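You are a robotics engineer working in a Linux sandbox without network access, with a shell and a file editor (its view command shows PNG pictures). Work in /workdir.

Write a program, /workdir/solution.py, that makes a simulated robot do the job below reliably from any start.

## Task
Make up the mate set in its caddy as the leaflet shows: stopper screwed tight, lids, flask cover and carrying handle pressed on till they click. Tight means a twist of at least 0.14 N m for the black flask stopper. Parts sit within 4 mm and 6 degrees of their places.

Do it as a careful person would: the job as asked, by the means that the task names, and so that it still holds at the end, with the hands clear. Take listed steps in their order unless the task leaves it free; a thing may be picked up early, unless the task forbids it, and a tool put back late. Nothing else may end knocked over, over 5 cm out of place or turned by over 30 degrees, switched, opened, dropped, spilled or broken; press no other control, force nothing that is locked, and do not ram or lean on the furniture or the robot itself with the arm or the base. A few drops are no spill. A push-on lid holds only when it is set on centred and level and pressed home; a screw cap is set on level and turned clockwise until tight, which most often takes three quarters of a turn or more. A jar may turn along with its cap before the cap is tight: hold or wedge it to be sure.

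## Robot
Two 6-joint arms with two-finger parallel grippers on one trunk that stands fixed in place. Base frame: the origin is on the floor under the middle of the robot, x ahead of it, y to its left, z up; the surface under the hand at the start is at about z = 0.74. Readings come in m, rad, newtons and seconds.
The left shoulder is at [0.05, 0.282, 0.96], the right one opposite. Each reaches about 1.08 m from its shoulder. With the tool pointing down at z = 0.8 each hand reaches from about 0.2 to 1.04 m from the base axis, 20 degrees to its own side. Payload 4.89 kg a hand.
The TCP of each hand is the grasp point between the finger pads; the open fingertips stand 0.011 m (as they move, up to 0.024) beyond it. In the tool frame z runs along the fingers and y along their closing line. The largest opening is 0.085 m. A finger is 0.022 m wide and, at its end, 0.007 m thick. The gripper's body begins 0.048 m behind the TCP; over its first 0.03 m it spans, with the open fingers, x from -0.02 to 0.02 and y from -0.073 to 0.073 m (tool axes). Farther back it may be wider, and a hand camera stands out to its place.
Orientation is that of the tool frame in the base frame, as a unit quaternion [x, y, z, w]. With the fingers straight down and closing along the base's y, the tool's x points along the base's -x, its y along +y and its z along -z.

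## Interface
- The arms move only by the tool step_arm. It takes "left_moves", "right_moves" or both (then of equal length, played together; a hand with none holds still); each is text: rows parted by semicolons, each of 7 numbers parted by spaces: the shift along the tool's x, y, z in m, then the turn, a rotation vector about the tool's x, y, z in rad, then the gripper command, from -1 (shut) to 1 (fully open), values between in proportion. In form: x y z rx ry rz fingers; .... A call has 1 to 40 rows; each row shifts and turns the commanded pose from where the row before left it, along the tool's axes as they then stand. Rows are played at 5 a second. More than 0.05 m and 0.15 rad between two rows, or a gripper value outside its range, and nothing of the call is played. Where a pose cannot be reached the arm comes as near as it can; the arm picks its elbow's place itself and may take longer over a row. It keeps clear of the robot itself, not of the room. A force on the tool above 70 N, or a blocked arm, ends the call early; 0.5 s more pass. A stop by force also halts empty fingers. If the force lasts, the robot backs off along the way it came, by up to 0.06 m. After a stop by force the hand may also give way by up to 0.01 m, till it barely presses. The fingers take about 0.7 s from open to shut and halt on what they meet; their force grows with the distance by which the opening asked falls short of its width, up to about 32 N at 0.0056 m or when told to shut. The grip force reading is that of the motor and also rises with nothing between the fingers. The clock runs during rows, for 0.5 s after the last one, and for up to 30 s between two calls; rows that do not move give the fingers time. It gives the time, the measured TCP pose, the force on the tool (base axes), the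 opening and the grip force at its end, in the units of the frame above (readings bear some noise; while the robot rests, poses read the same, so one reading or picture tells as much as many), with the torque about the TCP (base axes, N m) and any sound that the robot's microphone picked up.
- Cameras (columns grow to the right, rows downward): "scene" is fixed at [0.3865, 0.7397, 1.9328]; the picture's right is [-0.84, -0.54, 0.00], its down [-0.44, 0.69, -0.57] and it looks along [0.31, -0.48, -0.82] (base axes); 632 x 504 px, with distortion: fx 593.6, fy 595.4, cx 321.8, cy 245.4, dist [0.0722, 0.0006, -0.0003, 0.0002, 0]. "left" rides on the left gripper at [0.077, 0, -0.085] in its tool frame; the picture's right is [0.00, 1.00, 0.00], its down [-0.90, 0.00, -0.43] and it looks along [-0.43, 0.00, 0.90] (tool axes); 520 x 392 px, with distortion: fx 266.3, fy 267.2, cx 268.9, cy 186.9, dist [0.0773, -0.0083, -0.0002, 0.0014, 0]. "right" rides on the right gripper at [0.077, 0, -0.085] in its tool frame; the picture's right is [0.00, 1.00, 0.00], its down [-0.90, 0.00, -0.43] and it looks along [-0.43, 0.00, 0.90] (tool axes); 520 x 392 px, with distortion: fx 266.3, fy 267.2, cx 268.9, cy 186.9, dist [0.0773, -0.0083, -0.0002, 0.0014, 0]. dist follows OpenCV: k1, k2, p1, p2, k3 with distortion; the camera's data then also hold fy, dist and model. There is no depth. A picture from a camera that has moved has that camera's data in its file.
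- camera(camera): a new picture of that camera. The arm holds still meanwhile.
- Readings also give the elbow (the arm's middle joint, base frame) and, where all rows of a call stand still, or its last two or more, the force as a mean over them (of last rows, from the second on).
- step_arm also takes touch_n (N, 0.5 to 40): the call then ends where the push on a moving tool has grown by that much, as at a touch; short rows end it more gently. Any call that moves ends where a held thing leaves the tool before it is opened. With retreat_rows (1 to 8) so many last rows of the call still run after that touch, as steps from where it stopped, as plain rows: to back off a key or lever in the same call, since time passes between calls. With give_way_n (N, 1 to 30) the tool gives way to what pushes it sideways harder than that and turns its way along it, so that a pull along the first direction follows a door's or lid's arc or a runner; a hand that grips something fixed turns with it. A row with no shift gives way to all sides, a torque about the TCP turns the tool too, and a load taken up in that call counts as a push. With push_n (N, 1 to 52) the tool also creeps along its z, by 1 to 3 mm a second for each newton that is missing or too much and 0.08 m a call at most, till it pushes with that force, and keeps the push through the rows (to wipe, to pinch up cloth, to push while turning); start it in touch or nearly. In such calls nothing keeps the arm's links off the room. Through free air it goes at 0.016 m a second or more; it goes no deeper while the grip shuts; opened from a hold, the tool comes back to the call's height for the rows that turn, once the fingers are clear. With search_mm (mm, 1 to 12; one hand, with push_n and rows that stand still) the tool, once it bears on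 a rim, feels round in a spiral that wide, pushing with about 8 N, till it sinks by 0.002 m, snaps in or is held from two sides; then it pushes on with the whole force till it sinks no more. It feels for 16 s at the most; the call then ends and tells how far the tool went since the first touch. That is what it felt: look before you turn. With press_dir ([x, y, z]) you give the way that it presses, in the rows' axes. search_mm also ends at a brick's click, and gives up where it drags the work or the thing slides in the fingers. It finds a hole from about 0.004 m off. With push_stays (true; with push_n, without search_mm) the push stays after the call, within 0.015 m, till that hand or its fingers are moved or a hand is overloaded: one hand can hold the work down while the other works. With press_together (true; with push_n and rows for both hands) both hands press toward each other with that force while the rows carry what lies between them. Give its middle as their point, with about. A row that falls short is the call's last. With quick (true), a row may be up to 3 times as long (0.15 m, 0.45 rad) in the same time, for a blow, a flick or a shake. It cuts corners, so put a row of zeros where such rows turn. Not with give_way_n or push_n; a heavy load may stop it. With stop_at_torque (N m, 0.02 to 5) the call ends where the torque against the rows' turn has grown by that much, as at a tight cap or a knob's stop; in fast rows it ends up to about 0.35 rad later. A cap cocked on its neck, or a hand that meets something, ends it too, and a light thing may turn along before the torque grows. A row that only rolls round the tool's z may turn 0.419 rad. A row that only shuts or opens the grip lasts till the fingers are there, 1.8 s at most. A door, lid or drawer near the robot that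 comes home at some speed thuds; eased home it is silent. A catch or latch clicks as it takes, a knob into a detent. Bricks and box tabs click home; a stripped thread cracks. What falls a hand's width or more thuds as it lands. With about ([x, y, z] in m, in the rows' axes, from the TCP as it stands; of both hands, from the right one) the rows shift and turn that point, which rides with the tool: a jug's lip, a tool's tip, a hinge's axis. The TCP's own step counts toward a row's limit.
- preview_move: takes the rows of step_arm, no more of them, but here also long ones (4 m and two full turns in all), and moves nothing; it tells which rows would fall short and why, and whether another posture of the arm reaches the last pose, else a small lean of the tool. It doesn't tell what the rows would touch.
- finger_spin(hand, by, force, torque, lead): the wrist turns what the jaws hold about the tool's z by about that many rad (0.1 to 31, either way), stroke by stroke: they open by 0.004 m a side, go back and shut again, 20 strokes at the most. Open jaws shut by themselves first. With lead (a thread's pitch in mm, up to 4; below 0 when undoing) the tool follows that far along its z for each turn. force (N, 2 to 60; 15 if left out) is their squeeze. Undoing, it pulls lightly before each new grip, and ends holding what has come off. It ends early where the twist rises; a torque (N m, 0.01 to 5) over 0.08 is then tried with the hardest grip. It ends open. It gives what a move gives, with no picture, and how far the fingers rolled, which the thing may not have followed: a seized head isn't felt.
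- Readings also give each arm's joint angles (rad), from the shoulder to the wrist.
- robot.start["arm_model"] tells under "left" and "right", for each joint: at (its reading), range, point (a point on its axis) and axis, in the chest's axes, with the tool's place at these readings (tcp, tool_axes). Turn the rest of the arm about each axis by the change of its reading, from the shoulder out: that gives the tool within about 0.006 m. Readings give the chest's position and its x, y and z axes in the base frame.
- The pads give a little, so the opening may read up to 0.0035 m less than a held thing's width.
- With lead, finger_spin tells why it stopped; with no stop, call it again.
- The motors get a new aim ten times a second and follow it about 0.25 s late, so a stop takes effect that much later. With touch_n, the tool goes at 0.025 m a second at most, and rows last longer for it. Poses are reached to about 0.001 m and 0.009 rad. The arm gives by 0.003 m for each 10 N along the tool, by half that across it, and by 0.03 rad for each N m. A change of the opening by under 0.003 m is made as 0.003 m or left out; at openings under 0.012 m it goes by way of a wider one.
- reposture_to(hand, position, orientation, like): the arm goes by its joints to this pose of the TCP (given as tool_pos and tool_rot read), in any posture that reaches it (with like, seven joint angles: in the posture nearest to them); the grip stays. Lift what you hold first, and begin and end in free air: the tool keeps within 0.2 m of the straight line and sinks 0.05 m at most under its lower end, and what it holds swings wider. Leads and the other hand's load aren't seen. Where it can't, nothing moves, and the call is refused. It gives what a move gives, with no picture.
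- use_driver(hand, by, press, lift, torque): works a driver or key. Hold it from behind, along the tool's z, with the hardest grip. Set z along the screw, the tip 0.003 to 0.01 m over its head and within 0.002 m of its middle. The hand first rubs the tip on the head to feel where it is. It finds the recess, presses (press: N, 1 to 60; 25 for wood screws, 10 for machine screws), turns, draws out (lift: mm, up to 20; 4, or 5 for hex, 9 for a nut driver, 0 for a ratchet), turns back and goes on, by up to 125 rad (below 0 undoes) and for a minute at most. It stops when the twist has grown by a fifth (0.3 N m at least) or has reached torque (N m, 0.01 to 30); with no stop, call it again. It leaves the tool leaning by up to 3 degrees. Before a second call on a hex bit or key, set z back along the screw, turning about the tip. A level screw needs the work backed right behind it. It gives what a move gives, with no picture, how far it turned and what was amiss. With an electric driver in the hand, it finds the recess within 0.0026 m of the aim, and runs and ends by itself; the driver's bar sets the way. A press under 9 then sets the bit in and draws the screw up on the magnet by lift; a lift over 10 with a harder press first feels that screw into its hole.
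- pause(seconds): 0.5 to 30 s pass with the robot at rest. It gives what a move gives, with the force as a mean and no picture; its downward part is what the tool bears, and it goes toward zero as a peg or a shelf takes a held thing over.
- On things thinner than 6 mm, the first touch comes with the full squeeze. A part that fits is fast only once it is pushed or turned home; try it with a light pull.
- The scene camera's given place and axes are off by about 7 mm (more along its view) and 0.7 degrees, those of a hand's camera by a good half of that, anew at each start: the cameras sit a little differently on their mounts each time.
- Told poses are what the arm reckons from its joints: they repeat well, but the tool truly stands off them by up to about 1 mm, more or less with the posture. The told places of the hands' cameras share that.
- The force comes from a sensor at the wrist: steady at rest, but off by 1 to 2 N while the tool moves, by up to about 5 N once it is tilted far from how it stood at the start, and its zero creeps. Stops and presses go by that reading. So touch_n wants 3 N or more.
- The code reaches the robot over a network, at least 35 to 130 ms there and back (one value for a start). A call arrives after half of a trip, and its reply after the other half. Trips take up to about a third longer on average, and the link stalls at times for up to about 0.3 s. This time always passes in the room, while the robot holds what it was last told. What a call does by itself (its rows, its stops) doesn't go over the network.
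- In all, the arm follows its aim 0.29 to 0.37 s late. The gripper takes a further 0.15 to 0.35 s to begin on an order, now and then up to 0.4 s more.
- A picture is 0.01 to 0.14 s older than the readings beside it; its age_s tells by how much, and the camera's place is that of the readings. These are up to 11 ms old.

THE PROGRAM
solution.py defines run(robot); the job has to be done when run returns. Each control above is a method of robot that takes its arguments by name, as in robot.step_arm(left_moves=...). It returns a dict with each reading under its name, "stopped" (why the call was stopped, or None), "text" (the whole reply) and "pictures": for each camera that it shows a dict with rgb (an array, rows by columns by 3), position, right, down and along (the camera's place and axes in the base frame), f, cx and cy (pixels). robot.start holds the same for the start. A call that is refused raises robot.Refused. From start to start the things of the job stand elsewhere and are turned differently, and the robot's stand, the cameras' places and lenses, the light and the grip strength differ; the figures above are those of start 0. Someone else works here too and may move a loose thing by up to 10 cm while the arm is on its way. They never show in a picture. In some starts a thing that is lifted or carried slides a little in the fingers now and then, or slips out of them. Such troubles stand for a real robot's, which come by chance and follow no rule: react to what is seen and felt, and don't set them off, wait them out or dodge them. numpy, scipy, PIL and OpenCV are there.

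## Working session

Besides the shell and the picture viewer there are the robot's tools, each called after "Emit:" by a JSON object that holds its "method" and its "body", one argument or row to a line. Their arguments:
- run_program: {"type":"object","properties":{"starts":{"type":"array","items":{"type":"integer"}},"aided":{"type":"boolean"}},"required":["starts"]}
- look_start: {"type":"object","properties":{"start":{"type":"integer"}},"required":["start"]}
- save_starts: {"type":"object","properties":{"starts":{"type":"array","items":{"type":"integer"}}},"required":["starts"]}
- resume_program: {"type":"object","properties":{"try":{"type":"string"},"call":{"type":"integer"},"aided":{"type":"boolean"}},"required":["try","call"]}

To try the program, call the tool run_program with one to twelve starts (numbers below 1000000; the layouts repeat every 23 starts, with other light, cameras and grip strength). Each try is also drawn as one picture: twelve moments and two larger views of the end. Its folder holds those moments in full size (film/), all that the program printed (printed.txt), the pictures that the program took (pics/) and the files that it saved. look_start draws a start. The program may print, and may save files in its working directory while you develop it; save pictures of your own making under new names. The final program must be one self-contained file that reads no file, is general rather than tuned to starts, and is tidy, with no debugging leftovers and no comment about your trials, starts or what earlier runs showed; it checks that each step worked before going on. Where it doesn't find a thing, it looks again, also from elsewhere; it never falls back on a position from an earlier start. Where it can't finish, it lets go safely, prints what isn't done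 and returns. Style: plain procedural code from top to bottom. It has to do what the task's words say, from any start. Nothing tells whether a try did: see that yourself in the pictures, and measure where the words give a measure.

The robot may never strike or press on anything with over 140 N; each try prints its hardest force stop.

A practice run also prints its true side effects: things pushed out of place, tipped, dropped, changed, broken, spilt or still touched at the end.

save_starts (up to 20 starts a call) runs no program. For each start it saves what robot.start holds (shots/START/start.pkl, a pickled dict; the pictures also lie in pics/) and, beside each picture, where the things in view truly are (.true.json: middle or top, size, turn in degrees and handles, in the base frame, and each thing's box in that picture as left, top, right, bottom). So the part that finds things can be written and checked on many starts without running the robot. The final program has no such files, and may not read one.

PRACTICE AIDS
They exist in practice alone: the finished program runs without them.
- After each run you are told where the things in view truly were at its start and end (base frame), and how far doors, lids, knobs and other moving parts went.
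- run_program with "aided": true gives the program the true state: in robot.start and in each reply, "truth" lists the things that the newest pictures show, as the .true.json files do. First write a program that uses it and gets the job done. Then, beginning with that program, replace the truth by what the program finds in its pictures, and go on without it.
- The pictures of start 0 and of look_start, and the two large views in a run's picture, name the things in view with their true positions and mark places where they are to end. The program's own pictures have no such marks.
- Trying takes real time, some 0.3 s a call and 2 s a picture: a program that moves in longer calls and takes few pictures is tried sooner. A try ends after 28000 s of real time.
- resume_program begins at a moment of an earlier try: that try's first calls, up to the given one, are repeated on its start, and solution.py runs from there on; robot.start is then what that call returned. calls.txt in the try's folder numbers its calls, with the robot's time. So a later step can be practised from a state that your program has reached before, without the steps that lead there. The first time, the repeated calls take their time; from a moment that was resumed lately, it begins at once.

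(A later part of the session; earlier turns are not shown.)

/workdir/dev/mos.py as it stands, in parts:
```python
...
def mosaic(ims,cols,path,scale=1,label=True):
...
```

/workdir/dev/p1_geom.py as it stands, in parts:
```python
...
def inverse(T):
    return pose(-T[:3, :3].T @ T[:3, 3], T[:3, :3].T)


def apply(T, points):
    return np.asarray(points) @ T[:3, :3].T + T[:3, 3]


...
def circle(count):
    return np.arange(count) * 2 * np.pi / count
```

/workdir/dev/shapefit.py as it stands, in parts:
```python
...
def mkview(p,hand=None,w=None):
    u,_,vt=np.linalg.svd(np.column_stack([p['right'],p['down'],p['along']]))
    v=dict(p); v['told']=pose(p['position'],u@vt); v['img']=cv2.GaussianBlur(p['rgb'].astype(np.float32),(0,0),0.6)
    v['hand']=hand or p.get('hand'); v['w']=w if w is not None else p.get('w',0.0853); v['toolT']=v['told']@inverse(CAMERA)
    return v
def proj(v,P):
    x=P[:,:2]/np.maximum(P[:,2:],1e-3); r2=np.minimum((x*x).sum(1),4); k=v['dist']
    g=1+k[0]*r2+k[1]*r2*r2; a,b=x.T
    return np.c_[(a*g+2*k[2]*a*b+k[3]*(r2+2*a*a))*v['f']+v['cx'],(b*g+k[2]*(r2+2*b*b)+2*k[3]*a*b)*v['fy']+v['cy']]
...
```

```bash
cd /workdir; cat dev/base.py; cat dev/shapefit.py; cat tr.py; cat dev/mos.py
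```

```text
import numpy as np, cv2, pickle, time
from scipy.spatial.transform import Rotation as Rot

def unit(v):
    v=np.asarray(v,float); return v/np.linalg.norm(v)
def rotv(v): return Rot.from_rotvec(v).as_matrix()
def Rz(a): return rotv([0,0,a])
DOWN=np.diag([-1.,1.,-1.])
CAM_AT=np.array([0.077,0,-0.085])
CAM_R=np.array([[0,1,0],[-0.903,0,-0.4296],[-0.4296,0,0.903]]).T
S={}
def init(robot):
    S['robot']=robot; S['r']=robot.start; S['cmd']={}; S['grip']={}
    for h in ('left','right'):
        S['cmd'][h]=pose(h); S['grip'][h]=1.0 if robot.start[h+'_gripper_width']>0.08 else -1.0
def pose(h):
    r=S['r']; return np.array(r[h+'_tool_pos']),Rot.from_quat(r[h+'_tool_rot']).as_matrix()
def rows_to(p0,R0,p1,R1,g,dl=0.045,da=0.14):
    w=Rot.from_matrix(R0.T@R1).as_rotvec()
    n=max(1,int(np.ceil(max(np.linalg.norm(p1-p0)/dl,np.linalg.norm(w)/da))))
    rows=[]
    for i in range(n):
        R=R0@rotv(w*i/n)
        rows.append(list(R.T@(p1-p0)/n)+list(w/n)+[g])
    return rows
def txt(rows): return '; '.join(' '.join('%.6f'%v for v in r) for r in rows)
def step(h,rows,**kw):
    r=S['robot'].step_arm(**{h+'_moves':txt(rows)},**kw); S['r']=r
    if r['stopped']: print('STOP',r['stopped'])
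    return r
def go(h,p,R=None,g=None,dl=0.045,da=0.14,**kw):
    p0,R0=pose(h)
    if R is None: R=R0
    if g is None: g=S['grip'][h]
    S['grip'][h]=g
    rows=rows_to(p0,R0,np.array(p,float),R,g,dl,da)
    for i in range(0,len(rows),40): r=step(h,rows[i:i+40],**kw)
    p1,R1=pose(h)
    print(h,'go',np.round(p,4),'err',np.round((p1-p)*1000,1),'%.3f'%Rot.from_matrix(R1.T@R).magnitude(),r[h+'_joint angles'],'t',r['t'])
    return r
def cam_pose(c,target,up=(1,0,0)):
    z=unit(np.array(target)-c); y=unit(np.array(up)-z*(z@up)); x=np.cross(y,z)
    R=np.column_stack([x,y,z])@CAM_R.T
    return np.array(c)-R@CAM_AT,R
def pic(c):
    r=S['robot'].camera(camera=c); return r['pictures'][c]

UPPER,FORE,SIDE,WRIST,HAND=0.425,0.392,0.134,0.1,0.242
def ik(h,p,R):
    """joint angles in the working posture, and how far the wrist is from full stretch"""
    s=1.0 if h=='left' else -1.0
    c=np.array(p)-R[:,2]*HAND-[0.06,0.42*s,0.96]
    r=np.hypot(c[0],c[1])
    if r<SIDE+0.05: return None
    head=np.arctan2(c[1],c[0])+s*np.arcsin(SIDE/r)
    f=np.array([np.cos(head),np.sin(head),0]); l=np.array([-f[1],f[0],0])
    z=R[:,2]
    a=np.cross(z,l); n=np.linalg.norm(a)
    if n<0.15: return None
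    a=a/n
    w=c-a*WRIST
    u,v=w@f,w[2]
    d=np.hypot(u,v)
    slack=UPPER+FORE-d
    e=np.arccos(np.clip((d*d-UPPER**2-FORE**2)/(2*UPPER*FORE),-1,1))
    sh=np.arctan2(u,v)-np.arctan2(FORE*np.sin(e),UPPER+FORE*np.cos(e))
    pitch=np.arctan2(a[2],a@f)
    w2=np.arccos(np.clip(-s*(z@l),-1,1))
    w3=-s*np.arctan2(R[:,1]@a,-R[:,0]@a)
    return np.array([-s*head,sh,e,sh+e+pitch,w2,w3]),slack
# dev tool: fits shape parameters, poses and camera mounts to the edges of saved views
import pickle,sys
for f in ('p1_geom','p2_shape'): exec(open(f'/workdir/dev/{f}.py').read())
from mos import mosaic
CAMERA=pose([0.077,0,-0.085],np.array([[0,1,0],[-np.cos(0.445),0,-np.sin(0.445)],[-np.sin(0.445),0,np.cos(0.445)]]).T)
def mkview(p,hand=None,w=None):
    u,_,vt=np.linalg.svd(np.column_stack([p['right'],p['down'],p['along']]))
    v=dict(p); v['told']=pose(p['position'],u@vt); v['img']=cv2.GaussianBlur(p['rgb'].astype(np.float32),(0,0),0.6)
    v['hand']=hand or p.get('hand'); v['w']=w if w is not None else p.get('w',0.0853); v['toolT']=v['told']@inverse(CAMERA)
    return v
def proj(v,P):
    x=P[:,:2]/np.maximum(P[:,2:],1e-3); r2=np.minimum((x*x).sum(1),4); k=v['dist']
    g=1+k[0]*r2+k[1]*r2*r2; a,b=x.T
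    return np.c_[(a*g+2*k[2]*a*b+k[3]*(r2+2*a*a))*v['f']+v['cx'],(b*g+k[2]*(r2+2*b*b)+2*k[3]*a*b)*v['fy']+v['cy']]
def tip(w): return 0.011+np.sqrt(0.0575**2-(w/2-0.0057)**2)-0.044
def gripper_block(w):
    t=tip(w)/MM; h=w/2/MM; rods=[];boxes=[]
    for s in (1,-1):
        boxes+=[box((-11,11),(s*h,s*(h+7.5)),(t-37.5,t)),box((-13,13),(s*(h+5),s*(h+14)),(t-50,t-8)),box((-19,19),(s*(h+0),s*(h+31)),(t-58,t-36))]
        for x in (-13,0,13): rods+=[rod([x,s*13,-77],[x,s*(h+7.5),t-44],8),rod([x,s*62,-88],[x,s*(h+25),t-51],8)]
    boxes.append(box((-32,32),(-45,45),(-138,-62)))
    return model(rods,boxes,[line([0,0,0],[0,0,1])])
def find(v,uv,n,span):
    s=np.arange(-span-1,span+1.01,0.5); t=np.c_[-n[:,1],n[:,0]]; prof=0
    for k in (-1.5,0,1.5):
        g=(uv[:,None]+n[:,None]*s[None,:,None]+t[:,None]*k).astype(np.float32)
        prof=prof+cv2.remap(v['img'],g[...,0],g[...,1],cv2.INTER_LINEAR,borderMode=cv2.BORDER_REPLICATE)/3
    mag=np.linalg.norm(prof[:,2:]-prof[:,:-2],axis=2); s=s[1:-1]
    pk=(mag[:,1:-1]>=mag[:,2:])&(mag[:,1:-1]>mag[:,:-2])
    sc=pk*np.sqrt(mag[:,1:-1])*np.exp(-0.5*(s[1:-1]/span)**2); i=sc.argmax(1)+1; r=np.arange(len(uv))
    a,b,c=mag[r,i-1],mag[r,i],mag[r,i+1]
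    return s[i]+0.25*(a-c)/np.minimum(a-2*b+c,-1e-6), np.where(sc.max(1)>0,b,0)
class Scene:
    # params: dict name->value (mm / deg); items(params,view)-> list of (name,model,T world,fit?)
    def __init__(s,views,params,items): s.views=views; s.P=dict(params); s.items=items; s.cache={}
    def cam(s,P,v):
        h=v.get('mount',v['hand']); x=np.array([P.get(f'{h}{i}',0) for i in range(6)])*MM
        return v['told']@nudge(x)
    def samples(s,P,v,vis=True):
        C=s.cam(P,v); Ci=inverse(C); its=s.items(P,v); out=[]
        for name,m,T,use in its:
            if not use: continue
            p,t,ok=outline(m,apply(inverse(T),C[:3,3])); W=apply(T,p); Q=apply(Ci,W); uv=proj(v,Q)
            if not vis: out.append(uv); continue
            d=proj(v,apply(Ci@T,p+t*1e-4))-uv; L=np.linalg.norm(d,axis=1); n=np.c_[d[:,1],-d[:,0]]/np.maximum(L,1e-9)[:,None]
            ok=ok&(Q[:,2]>0.02)&(uv>3).all(1)&(uv[:,0]<v['rgb'].shape[1]-4)&(uv[:,1]<v['rgb'].shape[0]-4)&(L*Q[:,2]/v['f']>0.25e-4)
            for n2,m2,T2,u2 in its:
                Ti=inverse(T2); ok&=~hidden(m2,apply(Ti,W),apply(Ti,C[:3,3]),-0.0003 if (n2==name or u2) else 0.001)
            out.append((uv,n,ok))
        if not vis: return np.vstack(out) if out else np.zeros((0,2))
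        if not out: return np.zeros((0,2)),np.zeros((0,2)),np.zeros(0,bool)
        return [np.concatenate(a) for a in zip(*out)]
    def fit(s,free,spans=(6,4,3,2,2),show=True):
        free=[k for k in s.P if any(k==f or (f.endswith('*') and k.startswith(f[:-1])) for f in free)]
        for span in spans:
            J=[];D=[];W=[]
            for v in s.views:
                uv,n,ok=s.samples(s.P,v)
                if not ok.any(): continue
                d,mag=find(v,uv[ok],n[ok],span); cols=[]
                for k in free:
                    P=dict(s.P); P[k]+=1e-3; u2=s.samples(P,v,False)
                    cols.append(((u2-uv)*n).sum(1)[ok]/1e-3 if len(u2)==len(uv) else np.zeros(ok.sum()))
                J.append(np.array(cols).T); D.append(d); W.append(mag**2/(mag**2+12**2))
            J=np.vstack(J);D=np.concatenate(D);W=np.concatenate(W); x=np.zeros(len(free))
            for it in range(8):
                w=W/(1+((D-J@x)/(span*(0.25 if it>2 else 0.6)))**2)**2
                H=J.T@(J*w[:,None])+np.eye(len(free))*0.05; x=np.linalg.solve(H,J.T@(w*D))
            for k,a in zip(free,x): s.P[k]+=a
        e=D-J@x; sd=np.sqrt(np.diag(np.linalg.inv(H)))*0.5
        if show: print('n',len(D),'in1px %.2f'%((abs(e)<1)&(W>0.2)).mean(),'med %.2f'%np.median(abs(e)),' '.join('%s=%.2f%s'%(k,s.P[k],'' if q<0.2 else '(%.1f)'%q) for k,q in zip(free,sd)))
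    def draw(s,idx,path,cols=2,scale=2,crop=None):
        ims=[]
        for j,i in enumerate(idx):
            v=s.views[i]; im=cv2.resize(v['rgb'],None,fx=scale,fy=scale,interpolation=cv2.INTER_CUBIC); uv,n,ok=s.samples(s.P,v)
            for u in uv[ok]: cv2.circle(im,tuple(np.round(((u+0.5)*scale-0.5)*16).astype(int)),12,(0,255,255),-1,cv2.LINE_AA,4)
            if crop=='auto' and ok.any():
                a=np.maximum(uv[ok].min(0)-12,0)*scale; b=(uv[ok].max(0)+12)*scale; im=im[int(a[1]):int(b[1]),int(a[0]):int(b[0])]
            elif crop: c=crop[j]; im=im[c[1]*scale:c[3]*scale,c[0]*scale:c[2]*scale]
            ims.append(im)
        mosaic(ims,cols,path,label=list(idx))
import functools
gripper_block=functools.lru_cache(None)(gripper_block)
def PT(P,k): return pose(np.array([P[k+'x'],P[k+'y'],P[k+'z']])*MM)@turn(np.radians([P.get(k+'a',0),P.get(k+'b',0),0]))@turn(Z*np.radians(P.get(k+'c',0)))
import json,glob
def truth(i):
    d={}
    for c in ['scene','left','right']:
        for t in json.load(open(f'shots/{i}/pics/000_{c}.true.json'))['things']:
            d[(t['name'],tuple(t['centre']))]=t
    return list(d.values())
if __name__=='__main__':
    import collections
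    by=collections.defaultdict(list)
    for i in range(23):
        for t in truth(i): by[t['name']].append((i,t))
    for n,l in by.items():
        print(n, set(tuple(t['size']) for i,t in l), set(k for i,t in l for k in t))
        print('  '+'; '.join(f"{i}:{t['centre'][0]*1000:.0f},{t['centre'][1]*1000:.0f},{t['centre'][2]*1000:.0f} y{t['yaw']:.0f}"+(f" T{t['tilt']}" if t['tilt'] else '') for i,t in l))
import numpy as np,cv2
from PIL import Image
def mosaic(ims,cols,path,scale=1,label=True):
    ims=[cv2.resize(np.ascontiguousarray(a),None,fx=scale,fy=scale,interpolation=cv2.INTER_CUBIC if scale>=1 else cv2.INTER_AREA) for a in ims]
    H=max(a.shape[0] for a in ims); W=max(a.shape[1] for a in ims)
    rows=(len(ims)+cols-1)//cols; out=np.zeros((H*rows,W*cols,3),np.uint8)
    for i,a in enumerate(ims):
        if a.ndim==2: a=np.dstack([a]*3)
        if label: cv2.putText(a,str(i if label is True else label[i]),(4,16),0,0.55,(255,255,0),2)
        out[i//cols*H:i//cols*H+a.shape[0],i%cols*W:i%cols*W+a.shape[1]]=a
    Image.fromarray(out).save(path)
```

View /workdir/start0/pics/000_scene.png

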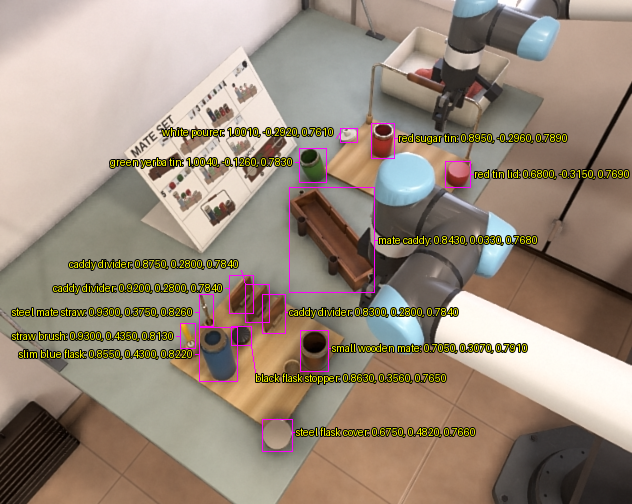

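```bash
cd /workdir; python tr.py | cut -c1-900; cat solution.py; cat dev/fit3.py
```

```text
mate caddy {(0.313, 0.101, 0.056)} {'size', 'centre', 'tilt', 'yaw', 'name', 'foot_top_z', 'box'}
  0:843,33,768 y157; 1:830,-40,768 y-159; 2:778,126,768 y-177; 3:849,25,768 y178; 4:824,124,768 y37; 5:778,148,768 y91; 6:774,-160,768 y9; 7:845,97,768 y27; 8:833,-42,768 y-158; 9:799,-63,768 y-7; 10:825,-52,768 y-91; 11:860,47,768 y-32; 12:840,91,768 y-146; 13:818,163,768 y-10; 14:826,131,768 y-13; 15:857,-86,768 y6; 16:822,-66,768 y-4; 17:795,7,768 y9; 18:822,60,768 y161; 19:846,21,768 y-170; 20:809,123,768 y-157; 21:820,75,768 y35; 22:751,135,768 y-93
caddy divider {(0.006, 0.069, 0.066)} {'size', 'centre', 'tilt', 'yaw', 'name', 'foot_top_z', 'box'}
  0:830,280,784 y0; 0:875,280,784 y0; 0:920,280,784 y0; 1:830,180,784 y0; 1:875,180,784 y0; 1:920,180,784 y0; 2:830,330,784 y0; 2:875,330,784 y0; 2:920,330,784 y0; 3:826,176,784 y8; 3:871,182,784 y8; 3:916,188,784 y8; 4:828,378,784 y0; 4:873,379,784 y0; 4:918,379,784 y0; 5:830,380,784 y0; 5:875,380,784 y0; 5:920,380,784 y0; 6:829,187,784 y-1; 6:874,187,784 y-1; 6:919,186,784 y-1; 7:873,330,784 y-3; 7:918,328,784 y-3; 7:963,325,784 y-3; 8:825,189,784 y-3; 8:870,186,784 y-3; 8:915,184,784 y-3; 9:823,183,784 y2; 9:868,185,784 y2; 9:913,186,784 y2; 10:830,180,784 y0; 10:875,180,784 y0; 10:920,180,784 y0; 11:830,280,784 y0; 11:875,280,784 y0; 11:920,280,784 y0; 12:855,334,784 y1; 12:900,335,784 y1; 12:945,336,784 y1; 13:830,380,784 y0; 13:875,380,784 y0; 13:920,380,784 y0; 14:830,330,784 y0; 14:875,330,784 y0; 14:920,330,784 y0; 15:815,185,784 y2; 15:860,186,784 y2; 15:905,188,784 y2; 16:830,
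slim blue flask {(0.056, 0.056, 0.142)} {'size', 'centre', 'tilt', 'yaw', 'name', 'foot_top_z', 'box'}
  0:855,430,822 y-90; 1:734,466,768 y-176 T90; 2:966,626,767 y175 T90; 3:827,341,822 y-168; 4:823,509,822 y-33; 5:878,557,822 y86; 6:785,365,822 y168; 7:875,444,822 y-179; 8:866,376,822 y0; 9:851,367,822 y-36; 10:853,481,767 y179 T90; 11:757,566,768 y-176 T90; 12:879,516,822 y-22; 13:830,499,822 y78; 14:870,504,822 y-79; 15:802,324,822 y-8; 16:854,270,822 y21; 17:846,409,822 y-168; 18:793,373,822 y82; 19:815,341,822 y-40; 20:1067,362,767 y93 T90; 21:821,568,767 y-178 T90; 22:720,666,767 y-175 T90
small wooden mate {(0.058, 0.058, 0.08)} {'size', 'centre', 'tilt', 'yaw', 'name', 'foot_top_z', 'box'}
  0:705,307,791 y-102; 1:751,161,791 y-135; 2:702,332,791 y-41; 3:743,162,791 y-82; 4:743,375,791 y-90; 5:746,410,791 y151; 6:736,168,791 y49; 7:762,316,791 y166; 8:742,166,791 y-18; 9:704,158,791 y-134; 10:702,133,791 y140; 11:705,272,791 y15; 12:746,357,791 y-49; 13:744,343,791 y45; 14:713,330,791 y-96; 15:720,165,791 y56; 16:735,137,791 y-104; 17:745,185,791 y-77; 18:736,289,791 y-93; 19:729,166,791 y173; 20:745,327,791 y-90; 21:745,277,791 y-90; 22:721,397,791 y90
steel mate straw {(0.014, 0.014, 0.15)} {'size', 'centre', 'tilt', 'yaw', 'name', 'foot_top_z', 'box'}
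  0:930,375,826 y-90; 1:930,275,826 y-90; 2:930,425,826 y-90; 3:912,284,826 y-82; 4:927,474,826 y-90; 5:930,475,826 y-90; 6:930,281,826 y-91; 7:979,419,826 y-93; 8:930,278,826 y-93; 9:920,281,826 y-88; 10:930,275,826 y-90; 11:930,375,826 y-90; 12:952,432,826 y-89; 13:930,475,826 y-90; 14:930,425,826 y-90; 15:911,283,826 y-88; 16:930,275,826 y-90; 17:930,321,826 y-90; 18:926,376,826 y-93; 19:929,273,826 y-88; 20:930,425,826 y-90; 21:930,375,826 y-90; 22:932,474,826 y-89
straw brush {(0.014, 0.014, 0.125)} {'size', 'centre', 'tilt', 'yaw', 'name', 'foot_top_z', 'box'}
  0:930,435,813 y-90; 1:930,335,814 y-90; 2:930,485,814 y-90; 3:904,343,813 y-82; 4:927,534,813 y-90; 5:930,535,813 y-90; 6:931,341,813 y-91; 7:982,479,813 y-93; 8:934,338,813 y-93; 9:918,341,813 y-88; 10:930,335,814 y-90; 11:930,435,814 y-90; 12:951,492,813 y-89; 13:930,535,813 y-90; 14:930,485,813 y-90; 15:909,343,813 y-88; 16:930,335,813 y-90; 17:930,381,813 y-90; 18:930,436,813 y-93; 19:927,333,813 y-88; 20:930,485,814 y-90; 21:930,435,814 y-90; 22:931,534,814 y-89
green yerba tin {(0.057, 0.057, 0.076)} {'size', 'centre', 'tilt', 'yaw', 'name', 'foot_top_z', 'box'}
  0:1004,-126,783 y135 T14; 1:895,-314,789 y2; 2:1036,-203,769 y94 T90; 3:871,-302,789 y83; 4:899,-78,789 y-5; 5:1003,9,778 y-87; 6:1020,-338,783 y-86 T13; 7:1017,-22,769 y9 T90; 8:942,-226,784 y135 T16; 9:895,-276,789 y85; 10:839,-267,789 y-108; 11:1076,-170,769 y-100 T90; 12:922,-123,789 y51; 13:910,-54,789 y-133; 14:944,-77,784 y123 T17; 15:1010,-313,784 y-131 T18; 16:892,-348,789 y87; 17:891,-208,789 y-122; 18:853,-162,789 y156; 19:861,-305,789 y175; 20:910,-145,789 y-90; 21:910,-195,789 y-90; 22:910,-95,789 y-90
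white pourer {(0.05, 0.05, 0.026)} {'size', 'centre', 'tilt', 'yaw', 'name', 'foot_top_z', 'box'}
  0:1001,-292,761 y1 T23; 0:819,-299,764 y-70; 1:812,-352,764 y-23; 1:974,-368,764 y-173; 2:791,-146,764 y-89; 2:791,-228,764 y135; 3:996,-185,753 y137; 3:1005,-360,760 y145 T20; 4:823,-161,764 y53; 4:984,-146,764 y-179; 5:883,-29,758 y-34 T16; 5:1012,-161,755 y-77 T5; 6:863,-303,764 y93; 6:825,-390,764 y-90; 7:911,-160,764 y-180; 7:844,-236,764 y139; 8:768,-291,764 y149; 8:825,-390,764 y-90; 9:894,-354,764 y-90; 9:999,-245,759 y-125 T17; 10:1006,-356,760 y-135 T22; 10:827,-392,764 y-91; 11:925,-158,764 y8; 11:1001,-257,762 y75 T30; 12:756,-107,764 y-61; 12:825,-240,764 y-90; 13:777,-80,764 y129; 13:864,-210,764 y-6; 14:817,-127,764 y-6; 14:813,-236,764 y-92; 15:874,-253,764 y140; 15:846,-380,764 y140; 16:852,-252,764 y-161; 16:825,-390,764 y-90; 17:1010,-198,758 y75 T16; 17:825,-340,764 y-90; 18:1005,-122,753 y12; 18:820,-313,764 y52; 19:1002,-379,761 y70 T25; 19:1001,-275,761 y-107 T26
red sugar tin {(0.057, 0.057, 0.076)} {'size', 'centre', 'tilt', 'yaw', 'name', 'foot_top_z', 'box'}
  0:895,-296,789 y83; 1:1013,-270,784 y-162 T16; 2:879,-239,789 y-89; 3:910,-390,789 y-90; 4:910,-190,789 y-90; 5:923,-119,789 y101; 6:997,-175,778 y152; 7:1005,-228,789 y-109; 8:927,-371,789 y2; 9:976,-390,789 y-37; 10:945,-181,768 y169 T90; 11:911,-289,789 y-94; 12:982,-254,789 y119; 13:952,-174,789 y-139; 14:999,-197,785 y-141 T20; 15:956,-413,789 y178; 16:1010,-270,784 y-169 T19; 17:1021,-330,783 y-17 T13; 18:1018,-274,783 y-64 T14; 19:832,-414,789 y-93; 20:1011,-161,784 y-56 T18; 21:1012,-208,784 y-76 T17; 22:986,-128,789 y85
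black flask stopper {(0.04, 0.04, 0.029)} {'size', 'centre', 'tilt', 'yaw', 'name', 'foot_top_z'}
  0:863,356,765 y-65; 1:692,281,765 y-46; 2:661,493,754 y21; 3:746,265,765 y87; 4:694,461,766 y-121 T4; 5:829,451,765 y-86; 6:915,435,754 y77 T180; 7:743,408,766 y-13 T4; 8:777,274,765 y-160; 9:967,230,754 y-179; 10:641,285,760 y-87 T90; 11:866,405,765 y17; 12:674,518,758 y-55 T62; 13:730,455,767 y180; 14:644,461,760 y-90 T90; 15:731,294,765 y28; 16:761,321,765 y-15; 17:794,313,765 y5; 18:877,365,765 y-65; 19:651,252,754 y-74; 20:990,520,754 y-82; 21:643,412,760 y86 T90; 22:873,616,760 y179 T90
steel flask cover {(0.057, 0.057, 0.04)} {'size', 'centre', 'tilt', 'yaw', 'name', 'foot_top_z', 'box'}
  0:675,482,766 y125 T13; 1:684,389,766 y76 T14; 2:825,520,771 y24; 3:725,374,769 y97 T20; 4:669,547,769 y-62 T23; 5:731,548,771 y92; 6:673,340,769 y-166 T22; 7:882,549,767 y134 T15; 8:673,345,768 y-1 T20; 9:747,396,767 y54 T17; 10:763,338,771 y37; 11:667,471,766 y50 T14; 12:789,495,771 y-155; 13:979,415,767 y-63 T15; 14:785,495,771 y-165; 15:693,391,768 y-19 T20; 16:671,347,769 y-45 T21; 17:675,443,766 y-18 T12; 18:756,472,771 y70; 19:726,336,771 y-76; 20:722,505,771 y-128; 21:934,499,767 y1 T15; 22:688,568,768 y109 T17
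green tin lid {(0.058, 0.058, 0.037)} {'size', 'centre', 'tilt', 'yaw', 'name', 'foot_top_z', 'box'}
  0:664,-148,764 y5 T13; 1:652,-381,765 y-138 T15; 2:671,-137,769 y140; 3:672,-236,764 y-173 T13; 4:744,-71,769 y-153; 5:677,-90,769 y8; 6:695,-299,769 y-92; 7:727,-84,764 y33 T13; 8:669,-260,765 y-124 T15; 9:659,-278,767 y-65 T19; 10:694,-233,765 y-72 T15; 11:701,-155,769 y34; 12:655,-117,765 y-49 T14; 13:656,-98,767 y167 T21; 14:668,-98,766 y178 T16; 15:745,-232,765 y-137 T15; 16:729,-314,769 y-78; 17:703,-233,769 y-84; 18:663,-181,768 y92 T22; 19:709,-253,769 y18; 20:659,-99,764 y64 T13; 21:681,-145,765 y136 T15; 22:689,-99,769 y73
red tin lid {(0.058, 0.058, 0.037)} {'size', 'centre', 'tilt', 'yaw', 'name', 'foot_top_z', 'box'}
  0:680,-315,769 y-91; 1:688,-248,766 y-79 T17; 2:680,-226,769 y-166; 3:653,-393,765 y-110 T16; 4:740,-190,769 y180; 5:740,-190,769 y180; 6:695,-390,769 y-101; 7:711,-251,767 y135 T21; 8:726,-391,769 y-59; 9:719,-386,769 y48; 10:736,-356,769 y152; 11:727,-264,769 y72; 12:661,-241,767 y112 T20; 13:661,-212,767 y90 T20; 14:728,-232,769 y178; 15:700,-359,769 y21; 16:740,-390,769 y180; 17:657,-338,766 y-101 T18; 18:675,-311,769 y96; 19:738,-356,769 y-38; 20:726,-198,769 y134; 21:723,-278,769 y153; 22:661,-207,767 y97 T21
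import numpy as np, cv2, pickle, time
from scipy.spatial.transform import Rotation as Rot

def unit(v):
    v=np.asarray(v,float); return v/np.linalg.norm(v)
def rotv(v): return Rot.from_rotvec(v).as_matrix()
def Rz(a): return rotv([0,0,a])
DOWN=np.diag([-1.,1.,-1.])
CAM_AT=np.array([0.077,0,-0.085])
CAM_R=np.array([[0,1,0],[-0.903,0,-0.4296],[-0.4296,0,0.903]]).T
S={}
def init(robot):
    S['robot']=robot; S['r']=robot.start; S['cmd']={}; S['grip']={}
    for h in ('left','right'):
        S['cmd'][h]=pose(h); S['grip'][h]=1.0 if robot.start[h+'_gripper_width']>0.08 else -1.0
def pose(h):
    r=S['r']; return np.array(r[h+'_tool_pos']),Rot.from_quat(r[h+'_tool_rot']).as_matrix()
def rows_to(p0,R0,p1,R1,g,dl=0.045,da=0.14):
    w=Rot.from_matrix(R0.T@R1).as_rotvec()
    n=max(1,int(np.ceil(max(np.linalg.norm(p1-p0)/dl,np.linalg.norm(w)/da))))
    rows=[]
    for i in range(n):
        R=R0@rotv(w*i/n)
        rows.append(list(R.T@(p1-p0)/n)+list(w/n)+[g])
    return rows
def txt(rows): return '; '.join(' '.join('%.6f'%v for v in r) for r in rows)
def step(h,rows,**kw):
    r=S['robot'].step_arm(**{h+'_moves':txt(rows)},**kw); S['r']=r
    if r['stopped']: print('STOP',r['stopped'])
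    return r
def go(h,p,R=None,g=None,dl=0.045,da=0.14,**kw):
    p0,R0=pose(h)
    if R is None: R=R0
    if g is None: g=S['grip'][h]
    S['grip'][h]=g
    rows=rows_to(p0,R0,np.array(p,float),R,g,dl,da)
    for i in range(0,len(rows),40): r=step(h,rows[i:i+40],**kw)
    p1,R1=pose(h)
    print(h,'go',np.round(p,4),'err',np.round((p1-p)*1000,1),'%.3f'%Rot.from_matrix(R1.T@R).magnitude(),r[h+'_joint angles'],'t',r['t'])
    return r
def cam_pose(c,target,up=(1,0,0)):
    z=unit(np.array(target)-c); y=unit(np.array(up)-z*(z@up)); x=np.cross(y,z)
    R=np.column_stack([x,y,z])@CAM_R.T
    return np.array(c)-R@CAM_AT,R
def pic(c):
    r=S['robot'].camera(camera=c); return r['pictures'][c]

UPPER,FORE,SIDE,WRIST,HAND=0.425,0.392,0.134,0.1,0.242
def ik(h,p,R):
    """joint angles in the working posture, and how far the wrist is from full stretch"""
    s=1.0 if h=='left' else -1.0
    c=np.array(p)-R[:,2]*HAND-[0.06,0.42*s,0.96]
    r=np.hypot(c[0],c[1])
    if r<SIDE+0.05: return None
    head=np.arctan2(c[1],c[0])+s*np.arcsin(SIDE/r)
    f=np.array([np.cos(head),np.sin(head),0]); l=np.array([-f[1],f[0],0])
    z=R[:,2]
    a=np.cross(z,l); n=np.linalg.norm(a)
    if n<0.15: return None
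    a=a/n
    w=c-a*WRIST
    u,v=w@f,w[2]
    d=np.hypot(u,v)
    slack=UPPER+FORE-d
    e=np.arccos(np.clip((d*d-UPPER**2-FORE**2)/(2*UPPER*FORE),-1,1))
    sh=np.arctan2(u,v)-np.arctan2(FORE*np.sin(e),UPPER+FORE*np.cos(e))
    pitch=np.arctan2(a[2],a@f)
    w2=np.arccos(np.clip(-s*(z@l),-1,1))
    w3=-s*np.arctan2(R[:,1]@a,-R[:,0]@a)
    return np.array([-s*head,sh,e,sh+e+pitch,w2,w3]),slack
def run(robot):
    init(robot); out=[]
    h='left'
    p,R=pose(h)
    def rep(tag):
        q,Q=pose(h); print(tag,'t',S['r']['t'],'tool',np.round((q-p)*1000,1),np.round(Rot.from_matrix(R.T@Q).as_rotvec()*1000,1),S['r'][h+'_force'])
    def camrep():
        c=pic(h); Rc=np.column_stack([c['right'],c['down'],c['along']]); Q=Rc@CAM_R.T; q=c['position']-Q@CAM_AT
        print('   cam',np.round((q-p)*1000,1),np.round(Rot.from_matrix(R.T@Q).as_rotvec()*1000,1)); c['tool']=pose(h); c['w']=S['r'][h+'_gripper_width']; out.append(c)
    for i in range(3):
        step(h,[[0,0,0,0,0,0,1]]); rep('zero')
    camrep()
    for i in range(3):
        step(h,[[0.04,0,0,0,0,0,1]]*2); rep('out')
        S['r']=robot.pause(seconds=0.5); rep('pause')
        step(h,[[-0.04,0,0,0,0,0,1]]*2); rep('back')
        camrep()
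    for i in range(3):
        step(h,[[0.0005,0,0,0,0,0,1]]); rep('0.5mm')
    camrep()
    for g in (0.4,-0.3,-1):
        step(h,[[0,0,0,0,0,0,g]]); rep('grip'); print(S['r'][h+'_gripper_width']); camrep()
    print(robot.preview_move(left_moves='-0.6 0 0 0 0 0 1')['text'])
    r=robot.camera(camera='right'); print(list(r.keys()))
    print(S['r']['text'],list(S['r'].keys()))
    pickle.dump(out,open('views.pkl','wb'))
from fit1 import *
P=pickle.load(open('/workdir/dev/fit1b.pkl','rb'))
P.update(left0=-.3,left1=1.06,left2=4.39,left3=-6.5,left4=-4.1,left5=-2.8)
M={}
def reg(name,**kw):
    def deco(f):
        M[name]=(functools.lru_cache(100)(f),[name+'.'+k for k in kw]); P.update({name+'.'+k:v+0.013 for k,v in kw.items()})
    return deco
def at(k,x,y,z,a=0,b=0,c=0): P.update({k+'_x':x,k+'_y':y,k+'_z':z,k+'_a':a,k+'_b':b,k+'_c':c})
@reg('lb',L=140.2,W=125,rr=17.2,rb=13,rh=12,sr=9.5,sb=7.5,sh=35,rx=-90)
def _(L,W,rr,rb,rh,sr,sb,sh,rx):
    return model([drum(0,rh,rr,None,'ab',rx,0),drum(0,sh,sr,None,'ab',115,20),drum(0,sh,sr,None,'ab',115,80)],[box((-L,L),(-W,W),(-11,0))],[frame((-L,L),(-W,W),0),ring([rx,0,rh],rb),ring([115,20,sh],sb),ring([115,80,sh],sb)])
@reg('rb',L=160.2,W=120.2,sr=8,sh=30)
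def _(L,W,sr,sh):
    return model([drum(0,sh,sr,None,'ab',148,-100),drum(0,sh,sr,None,'ab',-148,-100)],[box((-L,L),(-W,W),(-11,0))],[frame((-L,L),(-W,W),0)])
@reg('div',t=3.1,w=34.5,h=66.3)
def _(t,w,h): return model([],[box((-t,t),(-w,w),(0,h))],[cage((-t,t),(-w,w),(0,h))])
@reg('tin',r=28.5,h=62.3,n=26.5,b=24,H=76)
def _(r,h,n,b,H): return model([drum(0,h,r),drum(h,H,n,None,'b')],[],[ring([0,0,H],b)])
@reg('flask',r=28,h=128.3,n=25,b=16,H=142)
def _(r,h,n,b,H): return model([drum(0,h,r),drum(h,H,n,None,'b')],[],[ring([0,0,H],b)])
@reg('mate',r=28,h=68.3,n=29,b=24.5,H=80)
def _(r,h,n,b,H): return model([drum(0,h,r,None,'a'),drum(h,H,n)],[],[ring([0,0,H],b)])
@reg('lid',r=29,H=37)
def _(r,H): return model([drum(0,H,r)])
@reg('cover',r=28.5,H=40)
def _(r,H): return model([drum(0,H,r)])
@reg('pour',p=22,h=8.3,r=25,h2=11,s=9,b=6,H=26)
def _(p,h,r,h2,s,b,H): return model([drum(0,h,p,None,'a'),drum(h,h2,r,None,'b'),drum(h2,H,s,None,'b')],[],[ring([0,0,H],b)])
@reg('stop',p=14,h=13,r=20,H=29)
def _(p,h,r,H): return model([drum(0,h,p,None,'a'),drum(h,H,r)])
@reg('straw',r=3.5,H=150.3)
def _(r,H): return model([drum(30,H,r,None,'b')])
@reg('brush',r=4.5,h=70,H=125)
def _(r,h,H): return model([drum(h,H,r,None,'b')])
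I=[('lb','LB',815,255,751),('rb','RB',830,-370,751),('div','D1',830,180,751),('div','D2',875,180,751),('div','D3',920,180,751),('tin','GT',892,-348,751),('flask','FL',854,270,751),('mate','MA',735,137,751),
 ('lid','GL',729,-314,751),('lid','RL',740,-390,751),('pour','P1',852,-252,751),('pour','P2',825,-390,751),('stop','ST',761,321,751),('straw','SW',930,275,751),('brush','BR',930,335,751)]
for m,k,x,y,z in I: at(k,x+(1.3 if y<0 else 0),y+(.5 if y<0 else 0),z+(1 if y<0 else 0))
def items3(P,v): return [(k,M[m][0](*[P[q] for q in M[m][1]]),PT(P,k+'_'),(y<0)==(v['hand']=='right')) for m,k,x,y,z in I]+[('g',gripper_block(v['w']),v['toolT'],0),('c',caddy(*[P[k] for k in CK]),PT(P,'c'),0)]
if __name__=='__main__':
    s=Scene(V[14:],P,items3)
    s.fit(['left*'],(5,4,3))
    s.fit(['left*','flask.*','mate.*','stop.*','lb.*','div.*','straw.*','brush.*']+[k+'_'+a for k in ('FL','MA','ST','SW','BR') for a in 'xy'],(4,3,2,2))
    s.draw([0,1,2,5],'/workdir/v/a.png',2,2,[(90,60,420,330),(160,60,490,330),(50,60,380,330),(20,40,350,310)])
    s=Scene([V[i] for i in (0,2,5,11,12,13)],s.P,items3)
    s.fit(['tin.*','lid.*','pour.*','rb.*']+[k+'_'+a for k in ('GT','GL','RL','P1','P2','RB') for a in 'xy'],(4,3,2,2))
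    s.draw([3,4,5],'/workdir/v/b.png',3,2,[(100,0,430,300),(0,80,330,380),(50,80,380,380)])
    pickle.dump(s.P,open('fit3.pkl','wb'))
```

```bash
cd /workdir; df -h . | tail -1; ls runs/006_start16 runs/006_start16/film | head -40; ls runs/006_start16/pics | head -5; cat runs/006_start16/pics/$(ls runs/006_start16/pics | grep json | head -4 | tail -1); echo; cd dev; python -c "
from shapefit import *
V=pickle.load(open('/workdir/runs/006_start16/views.pkl','rb'))
for p in V[:20]:
    v=mkview(p); T=v['toolT']; q,Q=p['tool']
    print(p['hand'],np.round(q,3),np.round((T[:3,3]-q)*1000,1),np.round(Rotation.from_matrix(Q.T@T[:3,:3]).as_rotvec()*1000,1),np.round(Q[:,0],2),p.get('age_s'))
print(V[0].keys())
"; tail -5 /workdir/runs/006_start16/calls.txt | cut -c1-300
```

```text
/dev/vda        252G  1.6G   80G   2% /
runs/006_start16:
calls.txt
film
film.png
pics
printed.txt
solution.py
views.pkl

runs/006_start16/film:
00_0s.png
01_11s.png
02_23s.png
03_34s.png
04_45s.png
05_56s.png
06_69s.png
07_80s.png
08_92s.png
09_103s.png
10_115s.png
11_121s.png
000_left.json
000_left.png
000_right.json
000_right.png
000_scene.json
{"position": [0.738, -0.0662, 1.005], "right": [-0.0051, 1.0, 0.0021], "down": [0.9393, 0.0041, 0.3432], "along": [0.3432, 0.0037, -0.9393], "f": 266.3, "cx": 268.9, "cy": 186.9, "fy": 267.2, "dist": [0.0773, -0.0083, -0.0002, 0.0014, 0], "model": "radial", "age_s": 0.073}
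right [ 0.806 -0.066  0.914] [ 1.   0.2 -0.4] [2.1 0.7 0.9] [-1.   -0.01  0.09] 0.073
right [ 0.814 -0.08   0.913] [0.8 0.7 0.6] [3.  0.4 0.8] [-0.5  -0.86  0.09] 0.096
right [ 0.807 -0.041  0.911] [0.9 0.4 0.5] [-2.  -0.1 -0.8] [-0.5   0.87  0.01] 0.079
right [ 0.821 -0.058  0.914] [0.7 0.4 0.8] [0.4 1.4 1.3] [ 0.17 -0.95  0.27] 0.097
right [ 0.822 -0.112  0.875] [0.5 0.7 0.5] [ 0.6  1.1 -0.3] [-0.   -0.97 -0.25] 0.084
right [ 0.797 -0.066  0.863] [1.2 0.6 0.5] [ 1.4  0.4 -1.5] [-0.99  0.   -0.16] 0.1
right [ 0.706 -0.066  0.826] [1.3 0.8 0.3] [-0.  -3.8  0.2] [-0.96 -0.    0.27] 0.096
right [ 0.778 -0.066  0.826] [0.6 0.4 0.3] [-0.3  0.3 -0. ] [-0.96 -0.    0.27] 0.092
right [ 0.755 -0.04   0.829] [0.4 0.1 0.6] [ 1.6  0.2 -1.8] [-0.17 -0.97  0.18] 0.085
right [ 0.854 -0.042  0.828] [0.8 0.9 0.7] [ 0.5 -1.  -1.8] [-0.17 -0.97  0.19] 0.078
right [ 0.913 -0.065  0.837] [1.2 0.6 0.1] [ 0.1 -1.  -0.7] [-0.99  0.   -0.17] 0.094
right [ 0.9   -0.351  0.879] [0.8 0.4 0.9] [ 2.1 -1.1 -1.1] [-0.94  0.34  0.01] 0.079
right [ 0.869 -0.252  0.811] [1.  0.3 0.3] [ 0.2  0.9 -1. ] [-1.    0.    0.01] 0.081
right [ 0.741 -0.313  0.831] [1.2 0.2 0.7] [ 0.2 -1.2  0.4] [-1.   -0.    0.01] 0.077
left [0.871 0.27  0.938] [-0.  -1.2 -0.2] [ 1.4 -2.2 -0.1] [-0.99 -0.    0.1 ] 0.07
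left [0.755 0.137 0.859] [-0.5 -0.3 -0.6] [ 0.7 -2.  -0.1] [-0.99 -0.    0.1 ] 0.083
left [0.777 0.312 0.812] [-0.5 -0.3 -0.8] [ 1.2 -1.5 -0.4] [-0.87  0.5   0.01] 0.101
left [0.684 0.347 0.83 ] [-0.4 -0.7 -0.5] [ 0.4 -0.  -1. ] [-1.    0.    0.01] 0.086
left [0.861 0.172 0.895] [-0.6 -0.4 -1. ] [ 2.5 -0.2 -0.5] [-0.86 -0.5  -0.08] 0.071
left [0.911 0.335 0.943] [-0.9 -0.3 -1. ] [-1.  -3.4 -0.1] [-0.75  0.64 -0.16] 0.09
dict_keys(['position', 'right', 'down', 'along', 'f', 'cx', 'cy', 'fy', 'dist', 'model', 'age_s', 'rgb', 'tool', 'tag', 'hand'])
96 119.1 s step_arm
97 120.0 s step_arm
98 121.0 s pause
99 121.1 s camera
100 121.2 s camera
```

View /workdir/runs/006_start16/film.png

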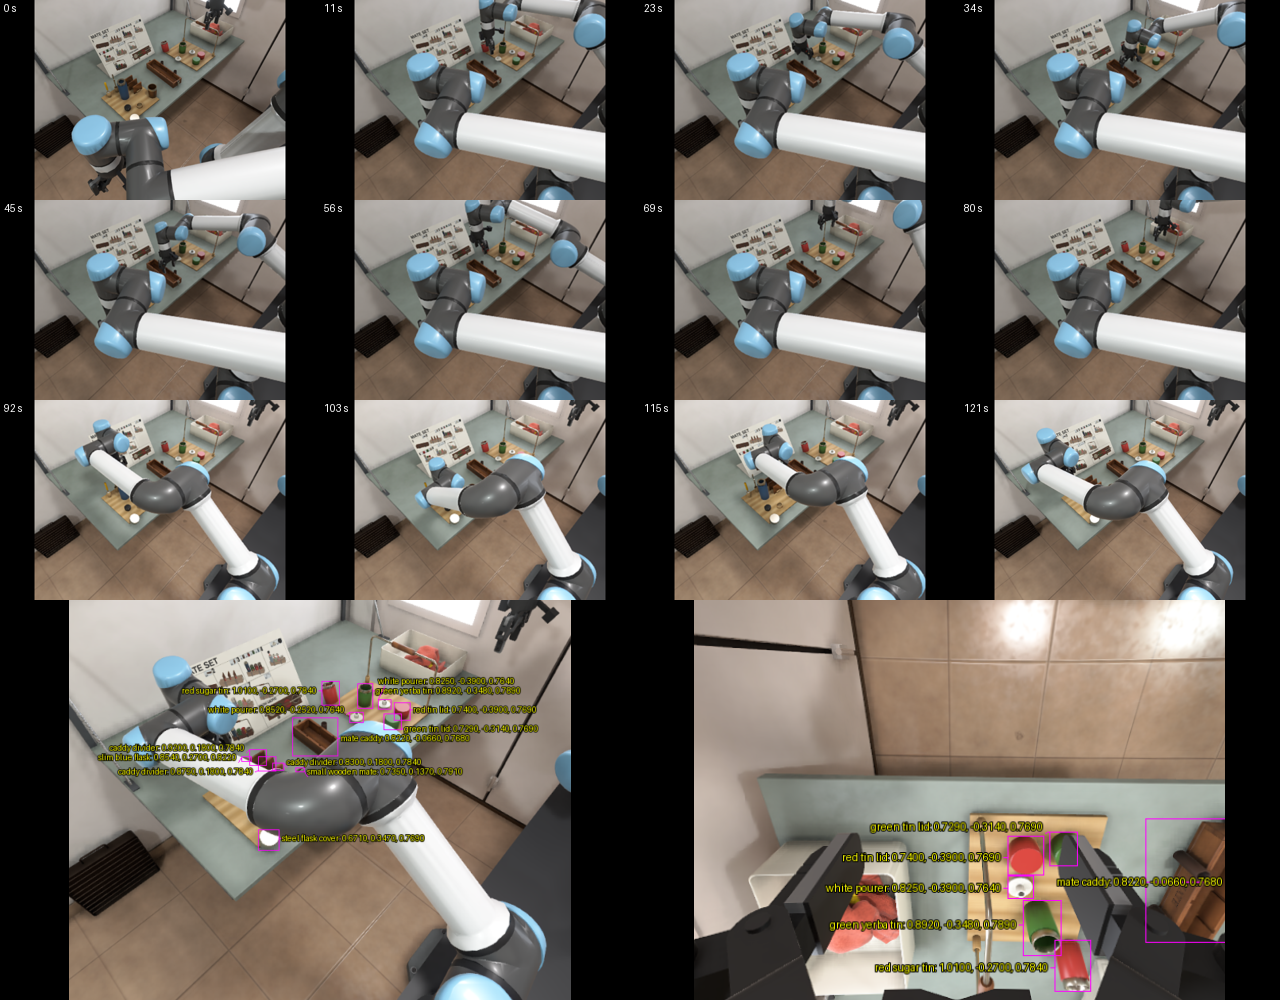

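```bash
cd /workdir/dev; python -c "
from shapefit import *
import json
from PIL import Image
ims=[]
for i in (0,1,2,3,5,7,9,12,14,17,19,21):
    S=pickle.load(open(f'/workdir/shots/{i}/start.pkl','rb')); v=mkview(S['pictures']['scene'])
    for h in ('left','right'):
        T=mkview(S['pictures'][h])['toolT']; Ci=inverse(v['told'])
        c=proj(v,apply(Ci@T,[[0.02,0,-0.08]]))[0]
        if not(70<c[0]<560 and 60<c[1]<440): continue
        a=(c-[70,60]).astype(int); im=cv2.resize(v['rgb'][a[1]:a[1]+120,a[0]:a[0]+140],None,fx=3,fy=3,interpolation=cv2.INTER_CUBIC)
        im=(255*(im/255.)**0.6).astype(np.uint8)
        for p,col in (([0.077,0,-0.085],(255,0,0)),([0,0,0],(0,255,0)),([0,0,-0.138],(0,255,255))):
            u=(proj(v,apply(Ci@T,[p]))[0]-a)*3; cv2.circle(im,tuple(u.astype(int)),2,col,-1)
        Q=apply(Ci@T,[[0.083,0,-0.097]]); u=(proj(v,Q)[0]-a)*3; cv2.circle(im,tuple(u.astype(int)),int(0.024/Q[0,2]*v['f']*3),(255,255,0),1)
        ims.append(im)
print(len(ims)); mosaic(ims[:6],3,'/workdir/v/a.png')
"
```

```text
16
```

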